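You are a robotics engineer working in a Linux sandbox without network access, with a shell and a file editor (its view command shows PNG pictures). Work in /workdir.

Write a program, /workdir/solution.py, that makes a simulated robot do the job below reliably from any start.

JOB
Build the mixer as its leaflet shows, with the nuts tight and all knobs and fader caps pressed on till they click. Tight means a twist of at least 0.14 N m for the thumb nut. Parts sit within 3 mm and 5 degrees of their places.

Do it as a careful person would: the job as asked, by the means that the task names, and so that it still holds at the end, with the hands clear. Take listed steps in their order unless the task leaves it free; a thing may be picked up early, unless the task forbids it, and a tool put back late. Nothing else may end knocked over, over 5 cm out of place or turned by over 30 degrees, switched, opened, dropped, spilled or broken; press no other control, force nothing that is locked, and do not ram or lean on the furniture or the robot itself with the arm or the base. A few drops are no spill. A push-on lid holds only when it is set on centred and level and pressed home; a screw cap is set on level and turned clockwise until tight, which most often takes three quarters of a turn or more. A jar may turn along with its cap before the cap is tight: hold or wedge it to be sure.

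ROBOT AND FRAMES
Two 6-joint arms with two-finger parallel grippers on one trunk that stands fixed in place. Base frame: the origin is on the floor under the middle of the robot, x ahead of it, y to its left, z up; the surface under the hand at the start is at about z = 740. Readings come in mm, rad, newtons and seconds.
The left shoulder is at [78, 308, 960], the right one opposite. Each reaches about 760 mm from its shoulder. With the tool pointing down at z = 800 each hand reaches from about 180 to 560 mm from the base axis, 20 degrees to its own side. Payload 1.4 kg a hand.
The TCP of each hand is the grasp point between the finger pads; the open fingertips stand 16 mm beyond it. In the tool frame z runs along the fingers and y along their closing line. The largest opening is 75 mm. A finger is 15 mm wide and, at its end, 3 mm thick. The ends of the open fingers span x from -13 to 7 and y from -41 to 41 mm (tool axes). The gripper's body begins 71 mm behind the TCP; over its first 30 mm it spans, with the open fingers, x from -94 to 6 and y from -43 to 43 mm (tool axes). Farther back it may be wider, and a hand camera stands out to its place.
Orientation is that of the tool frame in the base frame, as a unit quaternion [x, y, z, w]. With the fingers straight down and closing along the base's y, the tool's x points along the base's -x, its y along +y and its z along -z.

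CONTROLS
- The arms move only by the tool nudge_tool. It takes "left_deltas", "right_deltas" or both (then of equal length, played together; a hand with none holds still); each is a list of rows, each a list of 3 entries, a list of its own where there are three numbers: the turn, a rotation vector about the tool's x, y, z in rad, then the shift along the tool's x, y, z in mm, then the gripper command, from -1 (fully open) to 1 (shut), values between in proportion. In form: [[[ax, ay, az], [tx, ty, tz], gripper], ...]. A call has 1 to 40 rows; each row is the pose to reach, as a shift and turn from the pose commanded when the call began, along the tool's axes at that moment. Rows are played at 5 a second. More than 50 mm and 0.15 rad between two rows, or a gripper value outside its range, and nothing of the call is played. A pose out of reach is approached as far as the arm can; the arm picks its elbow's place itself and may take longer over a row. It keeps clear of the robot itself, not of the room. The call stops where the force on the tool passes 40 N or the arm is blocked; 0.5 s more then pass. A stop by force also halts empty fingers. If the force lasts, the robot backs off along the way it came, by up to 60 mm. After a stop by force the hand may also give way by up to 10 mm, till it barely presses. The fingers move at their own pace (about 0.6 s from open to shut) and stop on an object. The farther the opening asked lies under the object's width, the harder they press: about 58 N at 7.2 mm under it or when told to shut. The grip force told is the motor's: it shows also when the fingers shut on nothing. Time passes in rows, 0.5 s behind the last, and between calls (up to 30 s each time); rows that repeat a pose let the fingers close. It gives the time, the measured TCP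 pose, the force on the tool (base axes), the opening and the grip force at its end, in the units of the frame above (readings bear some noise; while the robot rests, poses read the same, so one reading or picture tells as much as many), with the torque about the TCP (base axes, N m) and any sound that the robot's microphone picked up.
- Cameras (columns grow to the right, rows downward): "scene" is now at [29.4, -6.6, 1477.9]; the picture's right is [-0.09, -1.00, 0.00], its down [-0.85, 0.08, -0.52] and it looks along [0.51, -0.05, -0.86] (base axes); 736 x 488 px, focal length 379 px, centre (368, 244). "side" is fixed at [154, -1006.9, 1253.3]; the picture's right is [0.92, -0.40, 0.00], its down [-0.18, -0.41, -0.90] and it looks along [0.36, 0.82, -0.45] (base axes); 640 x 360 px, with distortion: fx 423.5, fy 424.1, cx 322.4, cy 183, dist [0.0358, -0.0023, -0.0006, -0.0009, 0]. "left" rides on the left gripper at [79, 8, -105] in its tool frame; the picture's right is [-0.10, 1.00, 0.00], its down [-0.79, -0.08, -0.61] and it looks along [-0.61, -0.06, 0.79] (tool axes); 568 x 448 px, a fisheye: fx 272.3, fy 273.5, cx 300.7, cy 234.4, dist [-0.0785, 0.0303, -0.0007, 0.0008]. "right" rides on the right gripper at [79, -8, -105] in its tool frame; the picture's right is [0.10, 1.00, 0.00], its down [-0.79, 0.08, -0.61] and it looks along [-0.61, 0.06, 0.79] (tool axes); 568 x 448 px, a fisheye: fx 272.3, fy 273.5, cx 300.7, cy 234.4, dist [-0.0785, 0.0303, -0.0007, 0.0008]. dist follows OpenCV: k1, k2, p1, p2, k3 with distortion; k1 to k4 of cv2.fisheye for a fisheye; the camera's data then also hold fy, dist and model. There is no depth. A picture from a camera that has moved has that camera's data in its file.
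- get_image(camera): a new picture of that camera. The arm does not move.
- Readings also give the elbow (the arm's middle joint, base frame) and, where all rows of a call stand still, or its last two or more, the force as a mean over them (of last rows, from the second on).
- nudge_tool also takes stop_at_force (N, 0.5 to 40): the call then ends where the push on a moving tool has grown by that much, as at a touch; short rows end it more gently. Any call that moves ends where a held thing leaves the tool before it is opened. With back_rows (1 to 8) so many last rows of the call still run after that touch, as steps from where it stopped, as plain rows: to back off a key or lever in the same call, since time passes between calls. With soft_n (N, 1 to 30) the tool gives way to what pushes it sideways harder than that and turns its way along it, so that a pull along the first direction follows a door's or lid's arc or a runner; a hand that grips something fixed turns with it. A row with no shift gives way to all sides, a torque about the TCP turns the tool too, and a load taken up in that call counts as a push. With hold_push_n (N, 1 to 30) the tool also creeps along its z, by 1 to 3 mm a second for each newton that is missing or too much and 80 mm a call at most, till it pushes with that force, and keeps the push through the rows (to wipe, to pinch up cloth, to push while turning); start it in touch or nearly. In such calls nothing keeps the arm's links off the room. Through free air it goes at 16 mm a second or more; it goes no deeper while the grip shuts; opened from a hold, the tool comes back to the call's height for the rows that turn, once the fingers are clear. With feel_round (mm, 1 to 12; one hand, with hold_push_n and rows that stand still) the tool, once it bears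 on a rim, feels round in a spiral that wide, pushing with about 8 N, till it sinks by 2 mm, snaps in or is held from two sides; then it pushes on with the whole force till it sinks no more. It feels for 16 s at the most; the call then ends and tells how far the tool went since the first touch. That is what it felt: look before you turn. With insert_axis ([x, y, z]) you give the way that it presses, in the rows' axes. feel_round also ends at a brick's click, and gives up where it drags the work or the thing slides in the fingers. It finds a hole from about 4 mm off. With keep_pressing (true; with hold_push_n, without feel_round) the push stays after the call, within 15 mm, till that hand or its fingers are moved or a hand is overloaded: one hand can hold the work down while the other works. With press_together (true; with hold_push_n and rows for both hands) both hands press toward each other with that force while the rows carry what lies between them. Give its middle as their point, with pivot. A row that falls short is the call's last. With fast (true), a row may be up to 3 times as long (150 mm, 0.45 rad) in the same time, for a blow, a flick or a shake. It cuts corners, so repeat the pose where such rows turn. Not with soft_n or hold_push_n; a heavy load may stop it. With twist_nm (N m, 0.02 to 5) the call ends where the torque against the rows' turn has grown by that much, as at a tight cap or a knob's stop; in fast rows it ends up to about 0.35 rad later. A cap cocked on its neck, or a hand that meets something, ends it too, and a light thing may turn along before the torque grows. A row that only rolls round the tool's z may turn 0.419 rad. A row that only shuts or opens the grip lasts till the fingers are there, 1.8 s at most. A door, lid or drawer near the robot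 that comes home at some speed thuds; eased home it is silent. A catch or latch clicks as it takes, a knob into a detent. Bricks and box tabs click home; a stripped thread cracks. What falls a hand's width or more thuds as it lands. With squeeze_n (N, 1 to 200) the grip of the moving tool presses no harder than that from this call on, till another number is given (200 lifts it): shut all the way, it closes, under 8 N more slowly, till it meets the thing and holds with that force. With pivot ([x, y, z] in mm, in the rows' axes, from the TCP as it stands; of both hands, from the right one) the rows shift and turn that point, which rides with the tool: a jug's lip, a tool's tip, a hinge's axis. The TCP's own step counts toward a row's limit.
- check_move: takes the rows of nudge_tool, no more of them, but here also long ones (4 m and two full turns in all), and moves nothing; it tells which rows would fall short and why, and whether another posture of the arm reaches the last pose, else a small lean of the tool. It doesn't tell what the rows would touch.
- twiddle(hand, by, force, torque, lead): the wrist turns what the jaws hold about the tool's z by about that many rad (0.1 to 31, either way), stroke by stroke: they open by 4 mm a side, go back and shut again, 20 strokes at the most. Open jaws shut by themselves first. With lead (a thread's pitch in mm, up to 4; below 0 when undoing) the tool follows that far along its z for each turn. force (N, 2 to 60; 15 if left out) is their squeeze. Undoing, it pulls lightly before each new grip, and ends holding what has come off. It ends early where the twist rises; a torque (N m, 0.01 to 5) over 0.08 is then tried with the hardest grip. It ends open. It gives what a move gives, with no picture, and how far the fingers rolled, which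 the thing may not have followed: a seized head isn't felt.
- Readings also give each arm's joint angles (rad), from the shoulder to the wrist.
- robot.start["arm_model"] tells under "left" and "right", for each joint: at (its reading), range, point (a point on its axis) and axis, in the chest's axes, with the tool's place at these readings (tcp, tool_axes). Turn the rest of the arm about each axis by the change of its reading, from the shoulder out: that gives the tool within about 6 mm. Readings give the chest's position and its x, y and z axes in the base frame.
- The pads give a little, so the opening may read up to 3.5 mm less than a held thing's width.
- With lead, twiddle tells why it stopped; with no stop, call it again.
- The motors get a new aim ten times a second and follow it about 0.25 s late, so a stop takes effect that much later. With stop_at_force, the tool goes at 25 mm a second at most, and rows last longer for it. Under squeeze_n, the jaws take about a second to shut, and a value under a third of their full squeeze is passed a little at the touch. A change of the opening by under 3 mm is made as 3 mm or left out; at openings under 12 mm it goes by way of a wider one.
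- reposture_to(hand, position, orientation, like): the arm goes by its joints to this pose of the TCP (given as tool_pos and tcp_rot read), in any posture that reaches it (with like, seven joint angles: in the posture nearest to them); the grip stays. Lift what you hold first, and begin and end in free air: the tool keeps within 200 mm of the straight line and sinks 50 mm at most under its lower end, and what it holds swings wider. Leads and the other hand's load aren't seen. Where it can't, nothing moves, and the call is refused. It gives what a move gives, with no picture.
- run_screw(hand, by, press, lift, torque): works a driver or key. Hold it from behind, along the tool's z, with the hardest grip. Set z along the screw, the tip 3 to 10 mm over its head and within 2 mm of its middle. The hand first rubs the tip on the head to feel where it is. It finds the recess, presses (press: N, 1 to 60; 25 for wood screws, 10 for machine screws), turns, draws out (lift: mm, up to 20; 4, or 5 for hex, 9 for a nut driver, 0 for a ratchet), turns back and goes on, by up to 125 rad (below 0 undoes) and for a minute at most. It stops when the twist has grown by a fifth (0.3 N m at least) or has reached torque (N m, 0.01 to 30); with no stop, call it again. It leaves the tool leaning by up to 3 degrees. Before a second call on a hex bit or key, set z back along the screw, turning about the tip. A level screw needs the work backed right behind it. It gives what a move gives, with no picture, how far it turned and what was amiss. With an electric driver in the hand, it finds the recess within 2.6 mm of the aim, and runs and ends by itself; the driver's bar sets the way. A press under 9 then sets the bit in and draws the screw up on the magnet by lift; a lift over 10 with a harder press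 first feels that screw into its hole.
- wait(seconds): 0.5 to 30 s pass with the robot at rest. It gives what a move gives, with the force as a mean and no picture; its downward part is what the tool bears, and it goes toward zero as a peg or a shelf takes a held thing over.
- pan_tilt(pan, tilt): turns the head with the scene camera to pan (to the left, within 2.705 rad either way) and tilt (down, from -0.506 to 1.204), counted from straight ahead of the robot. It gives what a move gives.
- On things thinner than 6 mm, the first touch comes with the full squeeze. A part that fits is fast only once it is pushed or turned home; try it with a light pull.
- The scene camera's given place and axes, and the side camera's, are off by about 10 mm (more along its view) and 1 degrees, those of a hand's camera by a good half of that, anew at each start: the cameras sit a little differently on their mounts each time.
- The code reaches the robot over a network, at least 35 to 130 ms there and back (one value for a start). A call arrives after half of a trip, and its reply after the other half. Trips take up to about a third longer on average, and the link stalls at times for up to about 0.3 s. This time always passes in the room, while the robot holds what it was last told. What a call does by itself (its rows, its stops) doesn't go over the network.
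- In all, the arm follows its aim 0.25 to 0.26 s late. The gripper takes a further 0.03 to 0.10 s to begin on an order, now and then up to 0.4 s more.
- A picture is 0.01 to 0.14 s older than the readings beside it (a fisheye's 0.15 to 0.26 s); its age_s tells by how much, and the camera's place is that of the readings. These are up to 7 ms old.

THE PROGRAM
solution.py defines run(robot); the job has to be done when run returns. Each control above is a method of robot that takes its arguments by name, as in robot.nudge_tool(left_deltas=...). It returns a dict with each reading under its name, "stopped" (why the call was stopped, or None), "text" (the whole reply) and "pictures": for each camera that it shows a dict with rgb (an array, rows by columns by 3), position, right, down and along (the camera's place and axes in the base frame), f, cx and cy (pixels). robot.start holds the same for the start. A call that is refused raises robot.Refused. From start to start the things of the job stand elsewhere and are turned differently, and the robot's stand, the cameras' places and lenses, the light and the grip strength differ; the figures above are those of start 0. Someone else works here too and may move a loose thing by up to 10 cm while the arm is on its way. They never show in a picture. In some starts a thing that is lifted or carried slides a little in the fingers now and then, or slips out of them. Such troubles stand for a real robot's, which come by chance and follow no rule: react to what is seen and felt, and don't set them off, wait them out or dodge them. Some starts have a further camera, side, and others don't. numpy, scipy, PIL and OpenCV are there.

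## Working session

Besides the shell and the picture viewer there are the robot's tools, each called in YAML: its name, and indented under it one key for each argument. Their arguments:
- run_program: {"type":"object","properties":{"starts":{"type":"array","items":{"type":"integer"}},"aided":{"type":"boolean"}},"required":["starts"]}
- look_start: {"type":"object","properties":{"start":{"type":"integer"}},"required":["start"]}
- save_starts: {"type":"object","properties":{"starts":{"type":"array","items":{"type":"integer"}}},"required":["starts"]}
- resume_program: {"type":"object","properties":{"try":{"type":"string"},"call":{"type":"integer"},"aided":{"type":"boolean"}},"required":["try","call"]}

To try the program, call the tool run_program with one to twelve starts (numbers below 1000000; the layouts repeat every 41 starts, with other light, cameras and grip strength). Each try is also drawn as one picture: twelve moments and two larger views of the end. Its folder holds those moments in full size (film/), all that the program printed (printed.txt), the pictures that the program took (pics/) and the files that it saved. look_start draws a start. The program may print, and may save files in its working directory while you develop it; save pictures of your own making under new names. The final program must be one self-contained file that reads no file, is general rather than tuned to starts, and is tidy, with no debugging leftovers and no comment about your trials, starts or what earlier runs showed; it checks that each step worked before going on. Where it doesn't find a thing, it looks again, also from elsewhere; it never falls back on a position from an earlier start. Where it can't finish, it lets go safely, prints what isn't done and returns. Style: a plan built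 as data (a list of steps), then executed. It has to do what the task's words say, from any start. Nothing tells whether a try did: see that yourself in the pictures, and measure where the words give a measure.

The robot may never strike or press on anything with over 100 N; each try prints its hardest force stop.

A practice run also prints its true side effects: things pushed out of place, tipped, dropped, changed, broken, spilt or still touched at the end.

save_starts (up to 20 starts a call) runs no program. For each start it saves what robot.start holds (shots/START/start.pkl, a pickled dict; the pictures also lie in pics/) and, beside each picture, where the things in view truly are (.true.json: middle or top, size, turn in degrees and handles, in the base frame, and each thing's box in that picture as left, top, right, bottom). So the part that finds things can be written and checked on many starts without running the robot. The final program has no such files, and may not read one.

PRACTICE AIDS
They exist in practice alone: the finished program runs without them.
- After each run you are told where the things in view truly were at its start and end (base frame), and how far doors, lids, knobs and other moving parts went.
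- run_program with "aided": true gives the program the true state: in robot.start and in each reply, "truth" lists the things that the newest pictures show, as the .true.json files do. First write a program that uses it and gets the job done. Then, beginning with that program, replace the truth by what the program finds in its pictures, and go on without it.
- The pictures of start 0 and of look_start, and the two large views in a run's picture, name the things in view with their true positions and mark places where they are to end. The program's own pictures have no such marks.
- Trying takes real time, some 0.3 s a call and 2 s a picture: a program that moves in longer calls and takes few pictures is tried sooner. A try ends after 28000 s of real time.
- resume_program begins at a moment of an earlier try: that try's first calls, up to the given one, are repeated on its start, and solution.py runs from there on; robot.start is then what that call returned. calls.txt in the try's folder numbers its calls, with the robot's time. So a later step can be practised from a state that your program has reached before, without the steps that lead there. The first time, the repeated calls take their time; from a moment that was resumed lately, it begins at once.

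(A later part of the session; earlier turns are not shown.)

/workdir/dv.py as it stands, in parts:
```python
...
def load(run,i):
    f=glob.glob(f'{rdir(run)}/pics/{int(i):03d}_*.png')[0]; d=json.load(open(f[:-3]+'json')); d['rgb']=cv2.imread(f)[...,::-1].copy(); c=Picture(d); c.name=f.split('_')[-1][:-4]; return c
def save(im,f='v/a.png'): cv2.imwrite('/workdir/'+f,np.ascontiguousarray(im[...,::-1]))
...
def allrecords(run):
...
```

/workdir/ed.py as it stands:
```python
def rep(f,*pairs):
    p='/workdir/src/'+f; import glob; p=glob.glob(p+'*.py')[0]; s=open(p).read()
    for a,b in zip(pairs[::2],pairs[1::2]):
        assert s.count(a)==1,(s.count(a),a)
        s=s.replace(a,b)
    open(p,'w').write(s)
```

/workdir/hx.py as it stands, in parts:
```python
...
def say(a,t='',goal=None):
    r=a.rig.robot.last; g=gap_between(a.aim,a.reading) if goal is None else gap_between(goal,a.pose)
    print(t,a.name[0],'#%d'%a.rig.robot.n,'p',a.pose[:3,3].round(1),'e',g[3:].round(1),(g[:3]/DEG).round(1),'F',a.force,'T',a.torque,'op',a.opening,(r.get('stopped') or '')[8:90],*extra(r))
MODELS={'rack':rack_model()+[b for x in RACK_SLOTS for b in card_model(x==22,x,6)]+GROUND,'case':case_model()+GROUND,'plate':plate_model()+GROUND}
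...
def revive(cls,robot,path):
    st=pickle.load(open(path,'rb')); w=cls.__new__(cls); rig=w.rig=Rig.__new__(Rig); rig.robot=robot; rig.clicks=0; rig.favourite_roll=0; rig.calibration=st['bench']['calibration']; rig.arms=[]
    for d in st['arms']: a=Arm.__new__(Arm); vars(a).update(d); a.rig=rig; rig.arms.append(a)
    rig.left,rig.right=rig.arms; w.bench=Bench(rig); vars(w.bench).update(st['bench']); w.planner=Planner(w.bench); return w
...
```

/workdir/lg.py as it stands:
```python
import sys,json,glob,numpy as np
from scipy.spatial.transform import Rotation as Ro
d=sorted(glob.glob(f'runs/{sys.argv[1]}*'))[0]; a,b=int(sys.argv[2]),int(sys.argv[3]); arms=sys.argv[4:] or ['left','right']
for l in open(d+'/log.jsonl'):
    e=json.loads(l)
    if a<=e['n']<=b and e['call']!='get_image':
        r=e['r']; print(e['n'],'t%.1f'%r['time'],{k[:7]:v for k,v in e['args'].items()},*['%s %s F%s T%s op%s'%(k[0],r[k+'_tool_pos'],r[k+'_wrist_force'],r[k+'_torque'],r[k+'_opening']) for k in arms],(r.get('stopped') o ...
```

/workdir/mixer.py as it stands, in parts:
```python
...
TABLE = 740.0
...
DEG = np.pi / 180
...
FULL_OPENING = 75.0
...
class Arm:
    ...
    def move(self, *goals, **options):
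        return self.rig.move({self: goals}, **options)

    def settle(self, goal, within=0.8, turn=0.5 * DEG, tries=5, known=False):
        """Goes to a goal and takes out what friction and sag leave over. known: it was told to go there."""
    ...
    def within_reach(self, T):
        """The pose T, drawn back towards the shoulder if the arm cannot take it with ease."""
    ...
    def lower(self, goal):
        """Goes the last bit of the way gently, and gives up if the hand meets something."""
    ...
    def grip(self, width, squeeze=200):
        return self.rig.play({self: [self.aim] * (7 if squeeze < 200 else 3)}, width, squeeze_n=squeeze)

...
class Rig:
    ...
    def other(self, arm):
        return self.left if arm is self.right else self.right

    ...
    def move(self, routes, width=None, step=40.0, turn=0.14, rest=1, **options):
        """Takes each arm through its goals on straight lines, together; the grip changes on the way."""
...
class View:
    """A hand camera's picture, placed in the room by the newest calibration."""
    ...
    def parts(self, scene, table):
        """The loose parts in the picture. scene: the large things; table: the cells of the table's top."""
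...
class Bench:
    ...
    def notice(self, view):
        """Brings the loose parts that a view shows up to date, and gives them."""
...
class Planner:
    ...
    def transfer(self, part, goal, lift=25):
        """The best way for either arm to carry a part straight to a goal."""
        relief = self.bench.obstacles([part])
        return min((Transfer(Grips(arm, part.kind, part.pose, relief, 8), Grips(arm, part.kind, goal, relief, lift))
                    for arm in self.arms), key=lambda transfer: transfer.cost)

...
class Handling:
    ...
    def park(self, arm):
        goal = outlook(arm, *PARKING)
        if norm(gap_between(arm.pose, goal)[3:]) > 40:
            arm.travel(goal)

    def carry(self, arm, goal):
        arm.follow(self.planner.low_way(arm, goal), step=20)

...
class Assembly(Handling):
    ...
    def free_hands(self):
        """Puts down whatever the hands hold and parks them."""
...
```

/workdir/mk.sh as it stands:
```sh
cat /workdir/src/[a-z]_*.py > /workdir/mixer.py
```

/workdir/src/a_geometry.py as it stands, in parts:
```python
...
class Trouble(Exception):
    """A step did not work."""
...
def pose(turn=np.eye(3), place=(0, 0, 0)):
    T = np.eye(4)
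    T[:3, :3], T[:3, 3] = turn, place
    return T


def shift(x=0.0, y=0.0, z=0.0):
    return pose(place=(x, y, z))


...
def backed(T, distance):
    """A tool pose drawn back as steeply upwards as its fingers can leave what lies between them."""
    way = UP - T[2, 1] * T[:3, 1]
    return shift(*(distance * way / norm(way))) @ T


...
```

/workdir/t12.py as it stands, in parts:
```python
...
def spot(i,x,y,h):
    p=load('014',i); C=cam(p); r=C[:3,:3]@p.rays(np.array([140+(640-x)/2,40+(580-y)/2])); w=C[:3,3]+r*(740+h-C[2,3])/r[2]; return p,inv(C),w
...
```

```bash
cd /workdir; cat src/a_geometry.py src/b_vision.py; cat t54.py ob.py dv.py ed.py
```

```text
"""Builds the kit mixer: cards, faceplate, thumb nuts, knobs and fader caps.

Lengths are in mm and angles in rad. Poses are 4 x 4 matrices in the robot's base frame unless a
name says otherwise. The hand cameras fit outline models of the parts to their pictures; the same
fits calibrate the arms, and every grasp and fit is steered and checked by them.
"""
import copy
import functools
import itertools

import cv2
import numpy as np
from numpy.linalg import inv, norm
from scipy.spatial.transform import Rotation

TABLE = 740.0
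UP = np.array([0.0, 0.0, 1.0])
DEG = np.pi / 180


class Trouble(Exception):
    """A step did not work."""


# ---------------------------------------------------------------- geometry

def pose(turn=np.eye(3), place=(0, 0, 0)):
    T = np.eye(4)
    T[:3, :3], T[:3, 3] = turn, place
    return T


def shift(x=0.0, y=0.0, z=0.0):
    return pose(place=(x, y, z))


def rotation(vector):
    return Rotation.from_rotvec(vector).as_matrix()


def rotation_vector(R):
    return Rotation.from_matrix(R[..., :3, :3]).as_rotvec()


def about_z(angle):
    c, s = np.cos(angle), np.sin(angle)
    return np.array([[c, -s, 0], [s, c, 0], [0, 0, 1.0]])


def on_table(x, y, yaw=0.0):
    return pose(about_z(yaw), (x, y, TABLE))


def yaw_of(T):
    return np.arctan2(T[1, 0] - T[0, 1], T[0, 0] + T[1, 1])


def lean_of(T):
    return np.arccos(np.clip(T[2, 2], -1, 1))


def levelled(T):
    return pose(about_z(yaw_of(T)), T[:3, 3])


def wrap(angle, period=2 * np.pi):
    return (angle + period / 2) % period - period / 2


def apply(T, points):
    return np.asarray(points, float) @ T[:3, :3].T + T[:3, 3]


def twist(x):
    return pose(rotation(x[:3]), x[3:])


def untwist(T):
    return np.r_[rotation_vector(T), T[:3, 3]]


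def gap_between(A, B):
    """The turn and shift, along the base's axes, that take pose A to pose B."""
    return np.r_[rotation_vector(B[:3, :3] @ A[:3, :3].T), B[:3, 3] - A[:3, 3]]


def moved(T, gap):
    return pose(rotation(gap[:3]) @ T[:3, :3], T[:3, 3] + gap[3:])


def hand_pose(place, yaw, tilt):
    """Fingers down, leaning by tilt so that they point towards yaw, and closing level across it."""
    return pose(about_z(yaw) @ rotation([0, -tilt, 0]) @ np.diag([-1.0, 1, -1]), place)


def backed(T, distance):
    """A tool pose drawn back as steeply upwards as its fingers can leave what lies between them."""
    way = UP - T[2, 1] * T[:3, 1]
    return shift(*(distance * way / norm(way))) @ T


# ---------------------------------------------------------------- kinematics

ARM_BASE = np.array([60.0, 300.0, 960.0])
SHOULDER_AHEAD, UPPER_ARM, FOREARM, FOREARM_BEND, WRIST_LINK = 20.0, 264.0, 252.25, 0.2402, 74.0
TCP_FROM_WRIST = np.array([44.0, 0.0, 166.3])
JOINT_LOW = np.array([-2.4, -1.4, 0.75, -1.44, 0.2, -1.93])
JOINT_HIGH = np.array([2.4, 1.9, 2.8, 1.44, 2.94, 1.93])


def forward(q, side):
    """The tool pose at joint angles q and its Jacobian (turn, shift). side: 1 left, -1 right."""
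    across = np.array([-np.sin(q[0]), np.cos(q[0]), 0])
    out = np.cross(across, UP)
    pitches = np.cumsum(q[1:4]) - [0, FOREARM_BEND, 0]
    links = np.outer(np.sin(pitches), out) + np.outer(np.cos(pitches), UP)
    base = ARM_BASE * [1, side, 1]
    points = np.cumsum([base, SHOULDER_AHEAD * out, *(links * [[UPPER_ARM], [FOREARM], [WRIST_LINK]]), 0 * UP], 0)
    hinge = np.cross(across, links[2])
    z = np.cos(q[4]) * across + np.sin(q[4]) * links[2]
    x = np.cos(q[5]) * hinge + np.sin(q[5]) * np.cross(z, hinge)
    R = np.c_[x, np.cross(z, x), z]
    tcp = points[-1] + R @ TCP_FROM_WRIST
    axes = np.array([UP, across, across, across, hinge, z])
    return pose(R, tcp), np.vstack([axes.T, np.cross(axes, tcp - points).T])


def backward(T, side):
    """Joint angles for one tool pose or many; out of reach the elbow's angle falls below its bend."""
    x, z = T[..., :3, 0], T[..., :3, 2]
    wrist = T[..., :3, 3] - T[..., :3, :3] @ TCP_FROM_WRIST - ARM_BASE * [1, side, 1]
    swing = np.arctan2(wrist[..., 1], wrist[..., 0])
    c, s = np.cos(swing), np.sin(swing)
    pitch = np.arctan2(z[..., 0] * c + z[..., 1] * s, z[..., 2]) % (2 * np.pi)
    hinge = np.stack([np.cos(pitch) * c, np.cos(pitch) * s, -np.sin(pitch)], -1)
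    roll = np.arctan2((x * np.cross(z, hinge)).sum(-1), (x * hinge).sum(-1))
    out = norm(wrist[..., :2], axis=-1) - SHOULDER_AHEAD - WRIST_LINK * np.sin(pitch)
    up = wrist[..., 2] - WRIST_LINK * np.cos(pitch)
    cosine = (out ** 2 + up ** 2 - UPPER_ARM ** 2 - FOREARM ** 2) / (2 * UPPER_ARM * FOREARM)
    bend = np.arccos(np.clip(cosine, -1, 1))
    shoulder = np.arctan2(out, up) - np.arctan2(FOREARM * np.sin(bend), UPPER_ARM + FOREARM * np.cos(bend))
    elbow = bend + FOREARM_BEND
    return np.stack([swing, shoulder, elbow - np.maximum(cosine - 1, 0), pitch - shoulder - elbow,
                     np.arccos(np.clip(z[..., 1] * c - z[..., 0] * s, -1, 1)), roll], -1)


def ease(T, side):
    """How far (rad) the joints stay inside their comfortable ranges at a tool pose; below 0 outside."""
    q = backward(np.asarray(T), side)
    return np.minimum(q - JOINT_LOW, JOINT_HIGH - q).min(-1)


# ---------------------------------------------------------------- pictures and outline fitting

ANY = (-1, -1, -1)
OPPONENT = np.array([[0.4, 0.55, 0.25], [0.95, -1.05, 0.1], [0.45, 0.45, -0.9]])
BODY_ROW = 325  # the gripper's body fills a hand camera's picture from this row on


class Picture:
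    """A camera's picture with its lens model. Points are in the camera's own frame."""

    def __init__(self, data):
        self.rgb = np.asarray(data["rgb"])
        axes = Rotation.from_matrix(np.array([data["right"], data["down"], data["along"]]).T)
        self.pose = pose(axes.as_matrix(), data["position"])
        self.focal = np.array([data["f"], data.get("fy", data["f"])])
        self.centre = np.array([data["cx"], data["cy"]])
        self.fisheye = data["dist"] if data.get("model") == "fisheye" else None

    def stretch(self, angle):
        return np.polyval([*self.fisheye[::-1], 1], angle ** 2)

    def project(self, points):
        if self.fisheye is None:
            return points[..., :2] / points[..., 2:] * self.focal + self.centre
        radius = norm(points[..., :2], axis=-1) + 1e-9
        angle = np.minimum(np.arctan2(radius, points[..., 2]), 1.6)
        return points[..., :2] * (angle * self.stretch(angle) / radius)[..., None] * self.focal + self.centre

    def rays(self, pixels):
        flat = (np.asarray(pixels, float) - self.centre) / self.focal
        radius = norm(flat, axis=-1) + 1e-9
        angle = np.arctan(radius)
        if self.fisheye is not None:
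            for _ in range(8):
                angle = radius / self.stretch(angle)
        return np.concatenate([flat * (np.sin(angle) / radius)[..., None], np.cos(angle)[..., None]], -1)

    def shows(self, pixels, rim=5):
        rows, columns = self.rgb.shape[:2]
        if self.fisheye is None:
            return ((pixels > rim) & (pixels < [columns - 1 - rim, rows - 1 - rim])).all(-1)
        inside = ((pixels > rim) & (pixels < [columns - 1 - rim, BODY_ROW])).all(-1)
        return inside & (norm((pixels - self.centre) / self.focal, axis=-1) < 0.98)

    def colours(self, pixels):
        pixels = pixels.astype(np.float32)
        return cv2.remap(self.rgb, pixels[..., 0], pixels[..., 1], cv2.INTER_LINEAR).astype(float)

    @functools.lru_cache(maxsize=4)
    def gradients(self, blur):
        smooth = cv2.GaussianBlur(self.rgb.astype(np.float32), (0, 0), blur)
        level = cv2.GaussianBlur(smooth.mean(2), (0, 0), 3)[..., None]
        gain = (130 / (level + 30)) ** 0.7 * blur / 8
        smooth = smooth @ OPPONENT.T.astype(np.float32)
        return [cv2.Sobel(smooth, cv2.CV_32F, *way) * gain for way in ((1, 0), (0, 1))]


class Solid:
    """A convex body between two matching polygons. flat: a mark on a surface; vivid: known by its hue alone."""

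    def __init__(self, lower, upper, top, side=None, tracked=True, flat=False, vivid=False):
        V = self.corners = np.vstack([lower, upper]).astype(float)
        n = len(lower)
        i, j = np.arange(n), (np.arange(n) + 1) % n
        self.middle = V.mean(0)
        self.radius = norm(V - self.middle, axis=1).max()
        normals = np.vstack([np.cross(V[j + n] - V[i], V[i + n] - V[j]), np.cross(V[1] - V[0], V[2] - V[1]),
                             np.cross(V[n + 1] - V[n], V[n + 2] - V[n + 1])])
        faces = np.vstack([(V[i] + V[j] + V[i + n] + V[j + n]) / 4, V[:n].mean(0), V[n:].mean(0)])
        outward = np.sign(((faces - self.middle) * normals).sum(1))
        self.normals = normals * (outward / norm(normals, axis=1))[:, None]
        self.offsets = (self.normals * faces).sum(1)
        edges = np.vstack([np.c_[i + n, j + n, i, 0 * i + n + 1], np.c_[i, j, i, 0 * i + n], np.c_[j, j + n, i, j]])
        self.edges = edges[:n] if flat else edges  # two corners and two faces each
        self.sharp = (self.normals[self.edges[:, 2]] * self.normals[self.edges[:, 3]]).sum(1) < 0.6
        side = np.multiply(top, 0.62) if side is None else side
        self.colours = np.where((self.normals[:, 2] > 0.6)[:, None] | flat, top, side).astype(float)
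        self.tracked, self.vivid = tracked, vivid

    def at(self, T):
        other = copy.copy(self)
        other.corners, other.middle, other.normals = apply(T, self.corners), apply(T, self.middle), self.normals @ T[:3, :3].T
        other.offsets = self.offsets + other.normals @ T[:3, 3]
        return other


def box(xs, ys, zs, *colours, **options):
    ring = [(xs[0], ys[0]), (xs[1], ys[0]), (xs[1], ys[1]), (xs[0], ys[1])]
    return Solid(*([(x, y, z) for x, y in ring] for z in zs), *colours, **options)


def around(middle, half):
    return middle - half, middle + half


def cylinder(x, y, radius, zs, *colours, sides=16, **options):
    angles = np.arange(sides) * 2 * np.pi / sides
    ring = np.c_[np.cos(angles), np.sin(angles)] * 2 / (1 + np.cos(np.pi / sides))
    rings = (np.c_[ring * r + (x, y), np.full(sides, z)] for r, z in zip(np.broadcast_to(radius, 2), zs))
    return Solid(*rings, *colours, **options)


def cast(scene, rays):
    """Colour, index and distance of the solid that each ray meets. scene: (solids, pose) pairs."""
    colour, index, depth = np.full((len(rays), 3), -1.0), np.full(len(rays), -1), np.full(len(rays), np.inf)
    count = itertools.count()
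    for solids, T in scene:
        eye, ways = -T[:3, 3] @ T[:3, :3], rays @ T[:3, :3]
        for solid, k in zip(solids, count):
            sight = solid.middle - eye
            tangent = sight @ sight - solid.radius ** 2
            near = np.nonzero(ways @ sight > (np.sqrt(tangent) if tangent > 0 else -np.inf))[0]
            if len(near):
                slope = ways[near] @ solid.normals.T
                reach = (solid.offsets - solid.normals @ eye) / np.where(abs(slope) < 1e-9, 1e-9, slope)
                entries = np.where(slope <= -1e-9, reach, -np.inf)
                entry, leave = entries.max(1), np.where(slope > -1e-9, reach, np.inf).min(1)
                hit = (0 < entry) & (entry < leave) & (entry < depth[near])
                near = near[hit]
                colour[near], index[near], depth[near] = solid.colours[entries.argmax(1)[hit]], k, entry[hit]
    return colour, index, depth


class Outline:
    """The visible edge points of a model, with their normals and colour steps in a picture."""

    def __init__(self, picture, solids, T, others=(), spacing=4.0):
        self.picture = picture
        eye = -T[:3, 3] @ T[:3, :3]
        ends, owner = [], []
        for k, solid in enumerate(solids):
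            if solid.tracked:
                a, b = (solid.normals @ eye > solid.offsets)[solid.edges[:, 2:]].T
                ends.append(solid.corners[solid.edges[(a != b) | (a & b & solid.sharp), :2]])
                owner += [k] * len(ends[-1])
        ends = np.vstack(ends)
        lengths = norm(np.diff(picture.project(apply(T, ends)), axis=1)[:, 0], axis=1)
        counts = np.minimum(lengths / spacing + np.arange(len(ends)) * 0.618 % 1, 60).astype(int)
        edge = np.repeat(np.arange(len(ends)), counts)
        part = (np.arange(len(edge)) - (np.cumsum(counts) - counts)[edge] + 0.5) / counts[edge]
        along = (ends[:, 1] - ends[:, 0])[edge]
        self.points, self.owner = ends[edge, 0] + part[:, None] * along, np.array(owner, int)[edge]
        self.pixels = picture.project(apply(T, self.points))
        along = picture.project(apply(T, self.points + along * 1e-3)) - self.pixels
        self.normals = along[:, ::-1] * [-1, 1] / (norm(along, axis=1)[:, None] + 1e-12)
        self.steps, self.vivid = np.zeros_like(self.points), np.array([solid.vivid for solid in solids])[self.owner]
        self.keep(picture.shows(self.pixels))
        beside = np.vstack([self.pixels + 0.6 * self.normals, self.pixels - 0.6 * self.normals])
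        colour, index, depth = (np.array(np.split(a, 2)) for a in cast([(solids, T), *others], picture.rays(beside)))
        own = index == self.owner
        in_front = np.where(own, np.inf, depth).min(0) > norm(apply(T, self.points), axis=1) - 6
        unknown = colour[..., 0] < 0
        steps = (colour[0] - colour[1]) @ OPPONENT.T
        sizes = norm(steps, axis=1)
        steps[self.vivid, 0] = 0
        self.steps = np.where(unknown.any(0)[:, None], 0, steps / (norm(steps, axis=1)[:, None] + 1e-9))
        self.keep(own.any(0) & in_front & (unknown.any(0) | (sizes > 22)) & ~(unknown.all(0) & own.all(0)))

    def __len__(self):
        return len(self.points)

    def keep(self, which):
        for name in ("points", "owner", "pixels", "normals", "steps", "vivid"):
            setattr(self, name, getattr(self, name)[which])

    def response(self, offsets, blur):
        """How strongly the picture shows each point's edge at the given pixel offsets from it."""
        at = (self.pixels[:, None] + offsets).astype(np.float32)
        gx, gy = (cv2.remap(g, at[..., 0], at[..., 1], cv2.INTER_CUBIC if blur < 1 else cv2.INTER_LINEAR)
                  for g in self.picture.gradients(blur))
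        nx, ny = self.normals.T[..., None, None].astype(np.float32)
        across, along = gx * nx + gy * ny, gy * nx - gx * ny
        size = norm(across, axis=-1)
        terms = across * self.steps[:, None].astype(np.float32)
        hue = terms[..., 1] + terms[..., 2]
        expected = hue + np.where(self.vivid[:, None], np.minimum(0.7 * abs(across[..., 0]), 2 * hue), terms[..., 0])
        match = np.where(self.steps.any(1)[:, None], expected, 0.7 * size)
        return match * np.clip(match / (np.hypot(size, 1.5 * norm(along, axis=-1)) + 1e-3), 0, 1)

    def nearest_edges(self, reach):
        """For each point the offset of the best edge along its normal, and a weight for it."""
        way = np.arange(-reach - 0.5, reach + 0.51, 0.5)
        offsets, aside = way[:, None] * self.normals[:, None], 0.8 * self.normals[:, None, ::-1] * [1, -1]
        r = sum(self.response(offsets + s * aside, 0.8 if reach < 6 else 1.2) for s in (-1, 1)) / 2
        mid = r[:, 1:-1]
        peaks = (mid >= r[:, :-2]) & (mid > r[:, 2:]) & (mid > 2.2)
        merit = peaks * mid / (mid + 6) * np.exp(-0.7 * (way[1:-1] / reach) ** 2)
        best = merit.argmax(1)
        a, b, c = (r[np.arange(len(r)), best + k] for k in range(3))
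        between = 0.25 * np.clip((a - c) / np.minimum(a - 2 * b + c, -1e-6), -1, 1)
        return way[best + 1] + between, (merit.max(1) > 0) * b / (b + 6)

    def jacobian(self, T, normals):
        """Pixel shifts along the normals for a small turn and shift of the model in its own frame."""
        points = apply(T, self.points)
        pixels = self.picture.project(points)
        slopes = np.stack([((self.picture.project(points + 0.01 * axis) - pixels) * normals).sum(1) * 100
                           for axis in T[:3, :3].T], 1)
        return np.c_[np.cross(self.points, slopes), slopes]


class Fit:
    """A model drawn onto a picture's edges, from `start`, and held near `guess` by `spread`."""

    def __init__(self, picture, solids, guess, spread, others=(), start=None, reaches=(10, 6, 4, 2.5, 2), spacing=4.0):
        self.pose, self.quality, self.merit = guess if start is None else start, 0.0, 0.0
        prior = np.diag(np.asarray(spread, float) ** -2)
        for reach in reaches:
            outline = Outline(picture, solids, self.pose, others, spacing)
            if len(outline) < 8:
                return
            offsets, strength = outline.nearest_edges(reach)
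            A, away, x = outline.jacobian(self.pose, outline.normals), untwist(inv(guess) @ self.pose), np.zeros(6)
            for limit in np.geomspace(reach * 1.3, max(reach * 0.4, 1.3), 6):
                weights = strength * np.clip(1 - ((offsets - A @ x) / limit) ** 2, 0, 1) ** 2 / (reach * 0.35) ** 2
                self.information = A.T @ (A * weights[:, None]) + prior
                x = np.linalg.solve(self.information, A.T @ (weights * offsets) - prior @ away)
            self.pose = self.pose @ twist(x)
        self.outline, self.found = outline, (strength > 0) & (abs(offsets - A @ x) < 1)
        self.quality = self.found.mean()
        self.merit = self.quality * len(outline) ** 0.3


def likely_poses(picture, solids, T, others, slide, roll, zoom, count):
    """Poses near T whose outlines match best when slid (px), rolled and zoomed in the picture."""
    outline = Outline(picture, solids, T, others, 5.0)
    if len(outline) < 8:
        return []
    outline.keep(np.random.default_rng(0).permutation(len(outline))[:300])
    n, step, middle = len(outline), 2.5, outline.pixels.mean(0)
    spokes = outline.pixels - middle
    size = norm(spokes, axis=1).max()
    half, pad = int(slide / step) + 1, int(size * np.hypot(roll, zoom) / step) + 2
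    line = np.arange(-half - pad, half + pad + 1) * step
    r = outline.response(np.stack(np.meshgrid(line, line), -1).reshape(-1, 2), 1.6).reshape(n, len(line), -1)
    windows = np.lib.stride_tricks.sliding_window_view(r / (r + 6), (2 * half + 1,) * 2, axis=(1, 2))
    trials = []
    for angle, scale in itertools.product(*(np.arange(-int(v * size / 4), int(v * size / 4) + 1) * 4 / size
                                            for v in (roll, zoom))):
        warped = (1 + scale) * spokes @ about_z(angle)[:2, :2]
        column, row = (np.round((warped - spokes) / step).astype(int) + pad).T
        scores = windows[np.arange(n), row, column].sum(0)
        best = np.array(np.unravel_index(scores.argmax(), scores.shape))
        trials.append((scores.max(), middle + warped + step * (best[::-1] - half)))
    chosen, poses = [], []
    for _, pixels in sorted(trials, key=lambda trial: -trial[0]):
        if len(chosen) < count and all(norm(pixels - other, axis=1).mean() > 5 for other in chosen):
            chosen.append(pixels)
            X, damping = T, np.diag(np.array([0.01, 0.01, 0.05, 30, 30, 30]) ** -2)
            for _ in range(3):
                A = np.vstack([outline.jacobian(X, axis) for axis in np.eye(2)])
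                miss = (pixels - picture.project(apply(X, outline.points))).T.ravel()
                X = X @ twist(np.linalg.solve(A.T @ A / n + damping, A.T @ miss / n))
            poses.append(X)
    return poses


def locate(picture, solids, guess, spread, others=(), slide=40, roll=6 * DEG, zoom=0.08, count=3):
    """The best fit of a model whose pose in the camera's frame is roughly known."""
    starts = [guess] + likely_poses(picture, solids, guess, others, slide, roll, zoom, count)
    return max((Fit(picture, solids, guess, spread, others, start) for start in starts), key=lambda fit: fit.merit)


from ob import *
from scipy.spatial.distance import cdist
w=state('039_start20',231); b=w.bench; P=w.planner; L,R=w.rig.arms
def about_y(a): return pose(rotation([0,a,0]))
def holds(main):
    out=[]
    for face,tilt,flip in itertools.product((-90,0,90),range(-36,49,12),(0,180)):
        for y,lean in itertools.product((GAIN_ROW,MAIN_ROW if main else TONE_ROW),(0,-15,15,-30,30)):
            out.append((shift(0,y,53)@about_y(face*DEG)@pose(about_z(flip*DEG)@rotation([lean*DEG,0,0]))@pinch(tilt*DEG,-4),18,('shaft',y,face,tilt,flip,lean)))
        if face:
            for y in (-57,33): out.append((shift(0,y,19)@about_y(face*DEG)@pose(about_z((90+flip)*DEG))@pinch(tilt*DEG,-4),50,('edge',y,face,tilt,flip)))
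    return out
H=holds(False); print(len(H))
usual=np.array([shift(y=-17)@pose(about_z(90*DEG))@pinch(t,21.5) for t in TILTS[4:8]])
end=b.place('case')@shift(23,0,8)
print('B at case',awkwardness(R,end@usual,65),awkwardness(L,end@usual,65))
keys=list(itertools.product((320,380,440),range(-150,151,60),range(0,360,15),(0,-25,25,-45,45)))
Ms=np.array([pose(about_z(yaw*DEG)@rotation([0,r*DEG,0]),(x,y,TABLE+125)) for x,y,yaw,r in keys]); roll=np.array([k[3] for k in keys])
def wrist(T): return T[...,:3,3]-T[...,:3,:3]@TCP_FROM_WRIST
hb=usual[0]; eb=np.minimum(ease(Ms@hb,-1),ease(Ms@shift(z=60)@hb,-1))
b.racked={2}; relief=b.obstacles()
for c,yaw,r in (((635,235,746),-69,90),((635,235,746),-69,-90),((560,400,770),-69,-90),((690,235,746),-90,90),((690,235,746),-90,-90),((690,400,746),-90,-90)):
    card=pose(about_z(yaw*DEG)@rotation([0,r*DEG,0]),c)@shift(z=-30); res=[]; npick=0
    rel=relief if c[0]<680 else 0*relief
    for h,width,name in H:
        T=card@h
        if min(ease(T,1),ease(backed(T,25),1))<=0 or clearance(T,width,rel)<0: continue
        npick+=1
        gap=cdist(apply(h,hand_points(width)),apply(hb,hand_points(26))).min()
        if gap<15: continue
        ea=np.minimum(ease(Ms@h,1),ease(Ms@h@shift(z=-40),1)); wa,wb=wrist(Ms@h),wrist(Ms@hb)
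        s=np.where((wa[:,1]>wb[:,1]+60)&(clearance(Ms@h,width,relief)>15),np.minimum(np.minimum(ea,eb),.3),-1)-abs(roll)/450
        k=s.argmax(); res.append((round(s[k],2),name,keys[k],round(gap),(wa[k]-wb[k]).round()))
    print(c,yaw,r,npick,len(res))
    for x in sorted(res,key=lambda x:-x[0])[:3]: print('   ',x)
# offline bench from the survey that ended at call n of a run
from dv import *
from sv import Stub,mapim
def bench_at(run,n,racked=range(4),carded=(),closed=False):
    A=allrecords(run); R=[r for r in A if n-23<=r['n']<=n]; after=[r for r in A if r['n']>n]
    rig=Rig(Stub(shot(0))); b=Bench(rig); b.racked=set(racked); b.carded=set(carded); b.closed=closed
    for k,T in (after[0] if after else R[-1])['things'].items(): rig.calibration.put(k,T)
    views=[rview(run,r) for r in R]; b.map_table(views); b.parts=agreed([p for v in views for p in v.parts(b.scene(),b.table)])
    return b,views
def first_bench(run):
    R=[r for r in allrecords(run) if r['n']<=24][:14]; rig=Rig(Stub(shot(0))); b=Bench(rig); views=[]
    for r in R:
        a=getattr(rig,r['name']); a.tool_in_camera=r['tic']; a.reading,a.opening=r['tool'],r['opening']; a.table_tint=r['tint']; a.picture=lambda r=r:load(run,r['id']); views.append(View(a))
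    b.take_in(views); return b,views
def state(run,n):
    import hx
    class Rb: pass
    return hx.revive(Assembly,Rb(),f'{rdir(run)}/st_{n}.pkl')
import json,glob,pickle,cv2,numpy as np
import mixer as M
from mixer import *
from mont import mont
from truth import things
np.set_printoptions(precision=2,suppress=True,linewidth=170)
def rdir(run): return sorted(glob.glob(f'/workdir/runs/{run}*'),key=len)[0]
def load(run,i):
    f=glob.glob(f'{rdir(run)}/pics/{int(i):03d}_*.png')[0]; d=json.load(open(f[:-3]+'json')); d['rgb']=cv2.imread(f)[...,::-1].copy(); c=Picture(d); c.name=f.split('_')[-1][:-4]; return c
def save(im,f='v/a.png'): cv2.imwrite('/workdir/'+f,np.ascontiguousarray(im[...,::-1]))
def shot(s): return pickle.load(open(f'/workdir/shots/{s}/start.pkl','rb'))
def draw(pic,fits,k=2,gamma=.75,crop=None):
    im=cv2.resize((255*(pic.rgb/255.)**gamma).astype(np.uint8),None,fx=k,fy=k,interpolation=cv2.INTER_CUBIC); P=[]
    for f in fits:
        o=getattr(f,'outline',f)
        if not hasattr(o,'pixels'): continue
        good=getattr(f,'found',np.ones(len(o),bool)); P.append(o.pixels)
        for p,g in zip(o.pixels,good): cv2.circle(im,tuple(np.round((p+.5)*k-.5).astype(int)),1 if k>2.4 else 0,(0,255,255) if g else (255,0,255),-1)
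    if crop is not None and P:
        uv=np.vstack(P); a=np.maximum((uv.min(0)-crop)*k,0).astype(int); b=((uv.max(0)+crop)*k).astype(int); im=im[a[1]:b[1],a[0]:b[0]]
    return np.ascontiguousarray(im[::-1,::-1] if pic.fisheye is not None else im)
class OffView(View):
    tool=property(lambda s:s._tool)
def offview(pic,tool,tic,opening,tint,held=()):
    v=OffView.__new__(OffView); v._tool=tool
    a=type('A',(),{})(); a.picture=lambda:pic; a.reading=tool; a.fingers=lambda:(finger_model(opening),tic); a.carried=lambda:list(held); a.table_tint=tint; a.tool_in_camera=tic; a.opening=opening
    View.__init__(v,a); return v
def records(run):
    f=open(rdir(run)+'/views.pkl','rb'); out=[]
    while 1:
        try: out.append(pickle.load(f))
        except EOFError: break
    fs=[x for x in sorted(glob.glob(rdir(run)+'/pics/*_[lr]*.png'),key=lambda x:int(x.split('/')[-1].split('_')[0])) if int(x.split('/')[-1].split('_')[0])>0]
    pos=[np.array(json.load(open(x[:-3]+'json'))['position']) for x in fs]; k=0
    for r in out:
        while k<len(fs) and norm(pos[k]-r['position'])>.3: k+=1
        r['id']=int(fs[k].split('/')[-1].split('_')[0]) if k<len(fs) else None; k+=1
    return {r['n']:r for r in out}
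def loadmodel(k): return PART_MODELS.get(k) or (plate_model() if k=='plate' else card_model(False))
def view(run,n,R=None):
    r=(R or records(run))[n]; v=offview(load(run,r['id']),r['tool'],r['tic'],r['opening'],r['tint'],[(loadmodel(r['load'][0]),r['tic']@r['load'][1])] if r['load'] else []); v.rec=r; return v
def allrecords(run):
    f=open(rdir(run)+'/views.pkl','rb'); out=[]
    while 1:
        try: out.append(pickle.load(f))
        except EOFError: break
    fs=[x for x in sorted(glob.glob(rdir(run)+'/pics/*_[lr]*.png'),key=lambda x:int(x.split('/')[-1].split('_')[0])) if int(x.split('/')[-1].split('_')[0])>0]
    for r,x in zip(out,fs): r['id']=int(x.split('/')[-1].split('_')[0])
    assert len(out)==len(fs)
    return out
def rview(run,r):
    v=offview(load(run,r['id']),r['tool'],r['tic'],r['opening'],r['tint'],[(loadmodel(r['load'][0]),r['tic']@r['load'][1])] if r['load'] else []); v.rec=r; return v
def rep(f,*pairs):
    p='/workdir/src/'+f; import glob; p=glob.glob(p+'*.py')[0]; s=open(p).read()
    for a,b in zip(pairs[::2],pairs[1::2]):
        assert s.count(a)==1,(s.count(a),a)
        s=s.replace(a,b)
    open(p,'w').write(s)
```

```bash
cd /workdir; python3 - <<'E'
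from ed import rep
rep('h','''        """Stands the part in a hand on the table or the faceplate."""
        goal, kind = spot @ inv(arm.load.pose), arm.load.kind
        self.carry(arm, arm.within_reach(shift(z=14) @ goal))
        arm.settle(shift(z=5) @ goal, 2, 1 * DEG, 2)
        arm.move(shift(z=-3) @ goal, step=3)
''','''        """Stands the part in a hand on the table or the faceplate, if the spot is still free."""
        goal, kind = spot @ inv(arm.load.pose), arm.load.kind
        over = arm.within_reach(shift(z=34) @ goal)
        self.carry(arm, over)
        arm.settle(over, 2, 1 * DEG, 3, known=True)
        if any(norm(part.pose[:3, 3] - spot[:3, 3]) < 28 for part in self.bench.notice(View(arm))):
            raise Trouble(f"the spot for the {kind} part is taken")
        arm.lower(shift(z=5) @ goal)
        arm.move(shift(z=-3) @ goal, step=3)
''','''        arm, bench = transfer.arm, self.bench
        self.park(self.rig.other(arm))
        self.look_for''','''        arm = transfer.arm
        self.park(self.rig.other(arm))
        self.look_for''','''        bench.parts.remove(part)''','''        self.bench.parts.remove(part)''')
rep('b','''                self.information = A.T @ (A * weights[:, None]) + prior
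                x = np.linalg.solve(self.information, A.T @ (weights * offsets) - prior @ away)''','''                x = np.linalg.solve(A.T @ (A * weights[:, None]) + prior, A.T @ (weights * offsets) - prior @ away)''')
rep('i','''    def put_back(self, arm):
''','''    def give_up(self):
        """Frees the hands; what cannot be put back is lowered until it touches, and left there."""
        try:
            self.free_hands()
        except SETBACKS + (self.rig.robot.Refused,):
            for arm in self.rig.arms:
                if arm.load:
                    arm.load = None
                    arm.move(shift(z=TABLE + 10 - arm.pose[2, 3]) @ arm.pose, step=4, stop_at_force=15)
                arm.grip(min(arm.opening + 13, FULL_OPENING))
                arm.move(backed(arm.pose, 40), step=10)

    def put_back(self, arm):
''')
rep('j','''            try:
                work.free_hands()
            except (Trouble, ValueError, robot.Refused) as trouble:
                print(f"while letting go: {trouble}")
''','''            work.give_up()
''')
rep('i','except SETBACKS + (self.rig.robot.Refused,):','except self.rig.setbacks:')
rep('j','except (Trouble, ValueError, work.rig.robot.Refused) as trouble:','except work.rig.setbacks as trouble:')
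rep('d','''        self.favourite_roll = 0.0
''','''        self.favourite_roll, self.setbacks = 0.0, (Trouble, ValueError, robot.Refused)
''','''        self.torque = np.array(reply[self.name + "_torque"])
''','')
E
sed -i "s/rig.favourite_roll=0;/rig.favourite_roll=0; rig.setbacks=(Trouble,ValueError,getattr(robot,'Refused',Trouble));/; s/'T',a.torque,//" hx.py; cat sv.py | head -20; sh mk.sh; python3 lg.py 039_start20 241 246 left; python3 - <<'E'
import sys; sys.path.insert(0,'/workdir')
from dv import *
from truth import *
import glob,json
for s in range(25):
    fs=glob.glob(f'/workdir/shots/{s}/pics/*scene*.true.json')
    if not fs: continue
    T=json.load(open(fs[0])); T=T if isinstance(T,list) else T.get('things',T)
    print(s,[(t['name'],np.round(t['centre'][:2]).tolist(),round(t['yaw'])) for t in T if t['name'] in('main card','mixer case','faceplate')])
E
```

```text
import sys,time
from dv import *
class Stub:
    def __init__(s,st): s.start=st
def offline(path,s):
    d=pickle.load(open(path,'rb')); st=d.get('start') or shot(s); rig=Rig(Stub(st)); views=[]
    for a in rig.arms: a.tool_in_camera=d['tic'][a.name]
    for name,reading,op,pic in d['pics']:
        a=getattr(rig,name); a.reading,a.opening=reading,op; a.picture=lambda pic=pic:Picture(pic); views.append(View(a))
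    return d,rig,views
def mapim(b):
    h=b.relief(b.scene()); im=np.zeros(h.shape+(3,),np.uint8); im[b.low]=(40,40,40); im[b.table]=(120,60,60); im[b.table&b.low]=(110,130,145); m=(h>0)&(h<TALL); im[m]=(h[m,None]*2+(60,100,40)).clip(0,255)
    col=dict(nut=(255,150,0),yellow=(255,255,0),red=(255,0,0),blue=(0,0,255),black=(0,0,0),cap=(255,255,255))
    for p in b.parts: r,c=cells(p.place); cv2.circle(im,(int(c),int(r)),4,col[p.kind],-1)
    return np.ascontiguousarray(im[::-1,::-1])
def report(d,b):
    tr=d['truth']; g=lambda n:[t for t in tr if t['name']==n][0]
    for n,k,off in(('main card','rack',-22),('mixer case','case',0),('faceplate','plate',0)):
        t=g(n); e=gap_between(on_table(*t['centre'][:2],t['yaw']*DEG)@shift(off),b.place(k)); print(k,e[3:5].round(0),round(e[2]/DEG,1),end='; ')
    print({k:[round(float(p.weight),1) for p in b.parts if p.kind==k] for k in PART_MODELS})
241 t407.0 {'left_de': 9, 'stop_at': 20} l [590.0, 262.5, 783.1] F[0.0, -0.1, 1.9] T[0.01, 0.02, 0.0] op26.2 
242 t408.1 {'left_de': 2} l [588.7, 261.5, 778.2] F[-8.7, 0.9, 1.3] T[0.02, -0.04, -0.02] op26.2 
243 t409.7 {'left_de': 3, 'squeeze': 200} l [589.2, 261.2, 778.7] F[-0.5, -1.4, 1.3] T[0.0, 0.06, -0.03] op9.1 
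244 t411.9 {'left_de': 7} l [588.5, 261.4, 839.3] F[1.9, 0.2, -1.0] T[-0.01, -0.04, 0.02] op0.0 
245 t412.9 {'left_de': 4} l [588.6, 260.6, 840.8] F[0.7, 0.1, 1.4] T[-0.01, -0.03, 0.02] op0.0 stopped in row 1 (left hand): the held thing left the tool; 
246 t414.7 {'left_de': 3, 'squeeze': 200} l [588.6, 260.5, 840.8] F[0.9, 1.3, -0.8] T[-0.02, 0.0, 0.02] op13.0 
0 [('mixer case', [610.0, -85.0], 85), ('main card', [628.0, 160.0], -92), ('faceplate', [660.0, -494.0], -61)]
1 [('mixer case', [572.0, 108.0], -79), ('main card', [528.0, 354.0], -90), ('faceplate', [541.0, -284.0], -98)]
2 [('mixer case', [616.0, 30.0], -90), ('main card', [598.0, 313.0], -85), ('faceplate', [634.0, -312.0], -179)]
3 [('mixer case', [628.0, 120.0], -96), ('main card', [617.0, 350.0], -92), ('faceplate', [628.0, -239.0], 95)]
4 [('mixer case', [675.0, -14.0], -95), ('main card', [652.0, 267.0], -89), ('faceplate', [760.0, -406.0], 40)]
5 [('mixer case', [626.0, 53.0], -86), ('main card', [634.0, 314.0], -85), ('faceplate', [576.0, -275.0], 89)]
6 [('mixer case', [561.0, 29.0], -90), ('main card', [595.0, 268.0], -92), ('faceplate', [548.0, -319.0], -11)]
7 [('mixer case', [596.0, 14.0], -89), ('main card', [576.0, 275.0], -92), ('faceplate', [744.0, -406.0], -95)]
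8 [('mixer case', [592.0, 95.0], -96), ('main card', [545.0, 335.0], -92), ('faceplate', [625.0, -300.0], -171)]
9 [('mixer case', [557.0, 115.0], -84), ('main card', [503.0, 358.0], -82), ('faceplate', [680.0, -276.0], 22)]
10 [('mixer case', [622.0, 4.0], 76), ('main card', [650.0, 298.0], -75), ('faceplate', [673.0, -339.0], -117)]
11 [('mixer case', [612.0, -64.0], -99), ('main card', [587.0, 202.0], -95), ('faceplate', [608.0, -406.0], -79)]
12 [('mixer case', [557.0, -74.0], -88), ('main card', [530.0, 201.0], -85), ('faceplate', [552.0, -402.0], -111)]
13 [('mixer case', [631.0, -100.0], -95), ('main card', [598.0, 225.0], -124), ('faceplate', [679.0, -403.0], -13)]
14 [('mixer case', [591.0, -18.0], -89), ('main card', [597.0, 253.0], -93), ('faceplate', [661.0, -390.0], -13)]
15 [('mixer case', [565.0, 75.0], -88), ('main card', [565.0, 332.0], -103), ('faceplate', [727.0, -301.0], 5)]
16 [('mixer case', [589.0, 22.0], -86), ('main card', [631.0, 274.0], -95), ('faceplate', [621.0, -332.0], -85)]
17 [('mixer case', [559.0, 60.0], -91), ('main card', [543.0, 290.0], -92), ('faceplate', [632.0, -354.0], -172)]
18 [('mixer case', [580.0, 18.0], -88), ('main card', [636.0, 295.0], -81), ('faceplate', [726.0, -351.0], 144)]
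19 [('mixer case', [616.0, 38.0], -106), ('main card', [637.0, 280.0], -92), ('faceplate', [653.0, -293.0], -88)]
20 [('mixer case', [554.0, 41.0], -94), ('main card', [591.0, 309.0], -69), ('faceplate', [592.0, -303.0], -123)]
21 [('mixer case', [605.0, 54.0], -111), ('main card', [651.0, 337.0], -75), ('faceplate', [643.0, -265.0], -97)]
22 [('mixer case', [565.0, 57.0], -88), ('main card', [614.0, 296.0], -81), ('faceplate', [674.0, -287.0], 177)]
23 [('mixer case', [588.0, 44.0], -88), ('main card', [604.0, 309.0], -92), ('faceplate', [600.0, -323.0], 170)]
24 [('mixer case', [541.0, -95.0], 91), ('main card', [543.0, 202.0], -105), ('faceplate', [578.0, -443.0], 109)]
```

```bash
cd /workdir; cat > t55.py <<'E'
from ob import *
import sys
ims=[]
for run,n in (('039_start20',270),('037_start8',255)):
    A=allrecords(run); R=[r for r in A if n-24<=r['n']<=n+2 and r['name']=='left']
    print(run,[r['n'] for r in R])
    for r in R[:7]:
        p=load(run,r['id']); ims.append(np.ascontiguousarray((255*(p.rgb[:335]/255.)**.75).astype(np.uint8)[::-1,::-1]))
sel=[ims[i] for i in (1,2,3,8,9,10)]
save(np.vstack([np.hstack(sel[:3]),np.hstack(sel[3:])]))
E
python3 t55.py; grep -n "SURVEY" runs/037_start8/out.txt | cut -c1-100 | head -4; sed -n 1,400p runs/039_start20/out.txt | grep -n -B8 -A3 "slipped" | cut -c1-170 | head -30
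```

```text
039_start20 [250, 253, 256, 259, 262, 265, 268, 272]
037_start8 [235, 238, 241, 244, 247, 250, 253, 257]
6:SURVEY #24 case(586.8,113.8,740.0;-94.3) rack(531.0,375.1,740.0;-90.3) plate(633.4,-280.3,740.0;-1
30:SURVEY #56 case(586.4,116.3,740.0;-94.2) rack(530.9,377.5,740.0;-90.1) plate(634.4,-278.0,740.0;-
62:SURVEY #128 case(585.8,117.4,740.0;-94.1) rack(530.1,378.5,740.0;-90.1) plate(634.3,-276.7,740.0;
115:SURVEY #255 case(407.9,7.7,740.0;-87.0) rack(530.6,377.5,740.0;-90.2) plate(634.1,-277.1,740.0;-
84-[219-230] slide_in L(op26.2) case (-23.0,0.0,8.0;0.0) -> 
85-    see case l #231 q0.66 1582  jump [0.2 0. ] res [-0.5  0.   0.4] [-0.1  0.5 -0. ]
86-[230-231] check_card L(op26.2) 1 -> 
87-STEP card of channel 3 #231 t392
88-    see rack l #233 q0.88 831  jump [ 0.3 -0.1] res [-0.3  0.6 -0. ] [0.3 0.3 0. ]
89-    see rack l #237 q0.88 898  jump [0.2 0.4] res [0.3 1.8 0.3] [0.3 0.1 0. ]
90-    see rack l #240 q0.86 917  jump [0.2 0.3] res [0.  1.3 0.2] [0.2 0.2 0.1]
91-[231-240] hover L(op26.2) rack (66.0,-22.0,45.0;90.0) 44 -> (597.1,329.9,740.2;-68.5)
92:card of channel 3: the card slipped out of the left hand
93-    #245 stopped in row 1 (left hand): the held thing left the tool; the commanded pose is now the measured one
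94-[244-248] free_hands -> 
95-    see case r #270 q0.77 1065  jump [-0.6 -0. ] res [-1.1 -0.8  1.3] [-0.3 -0.  -0.1]
```

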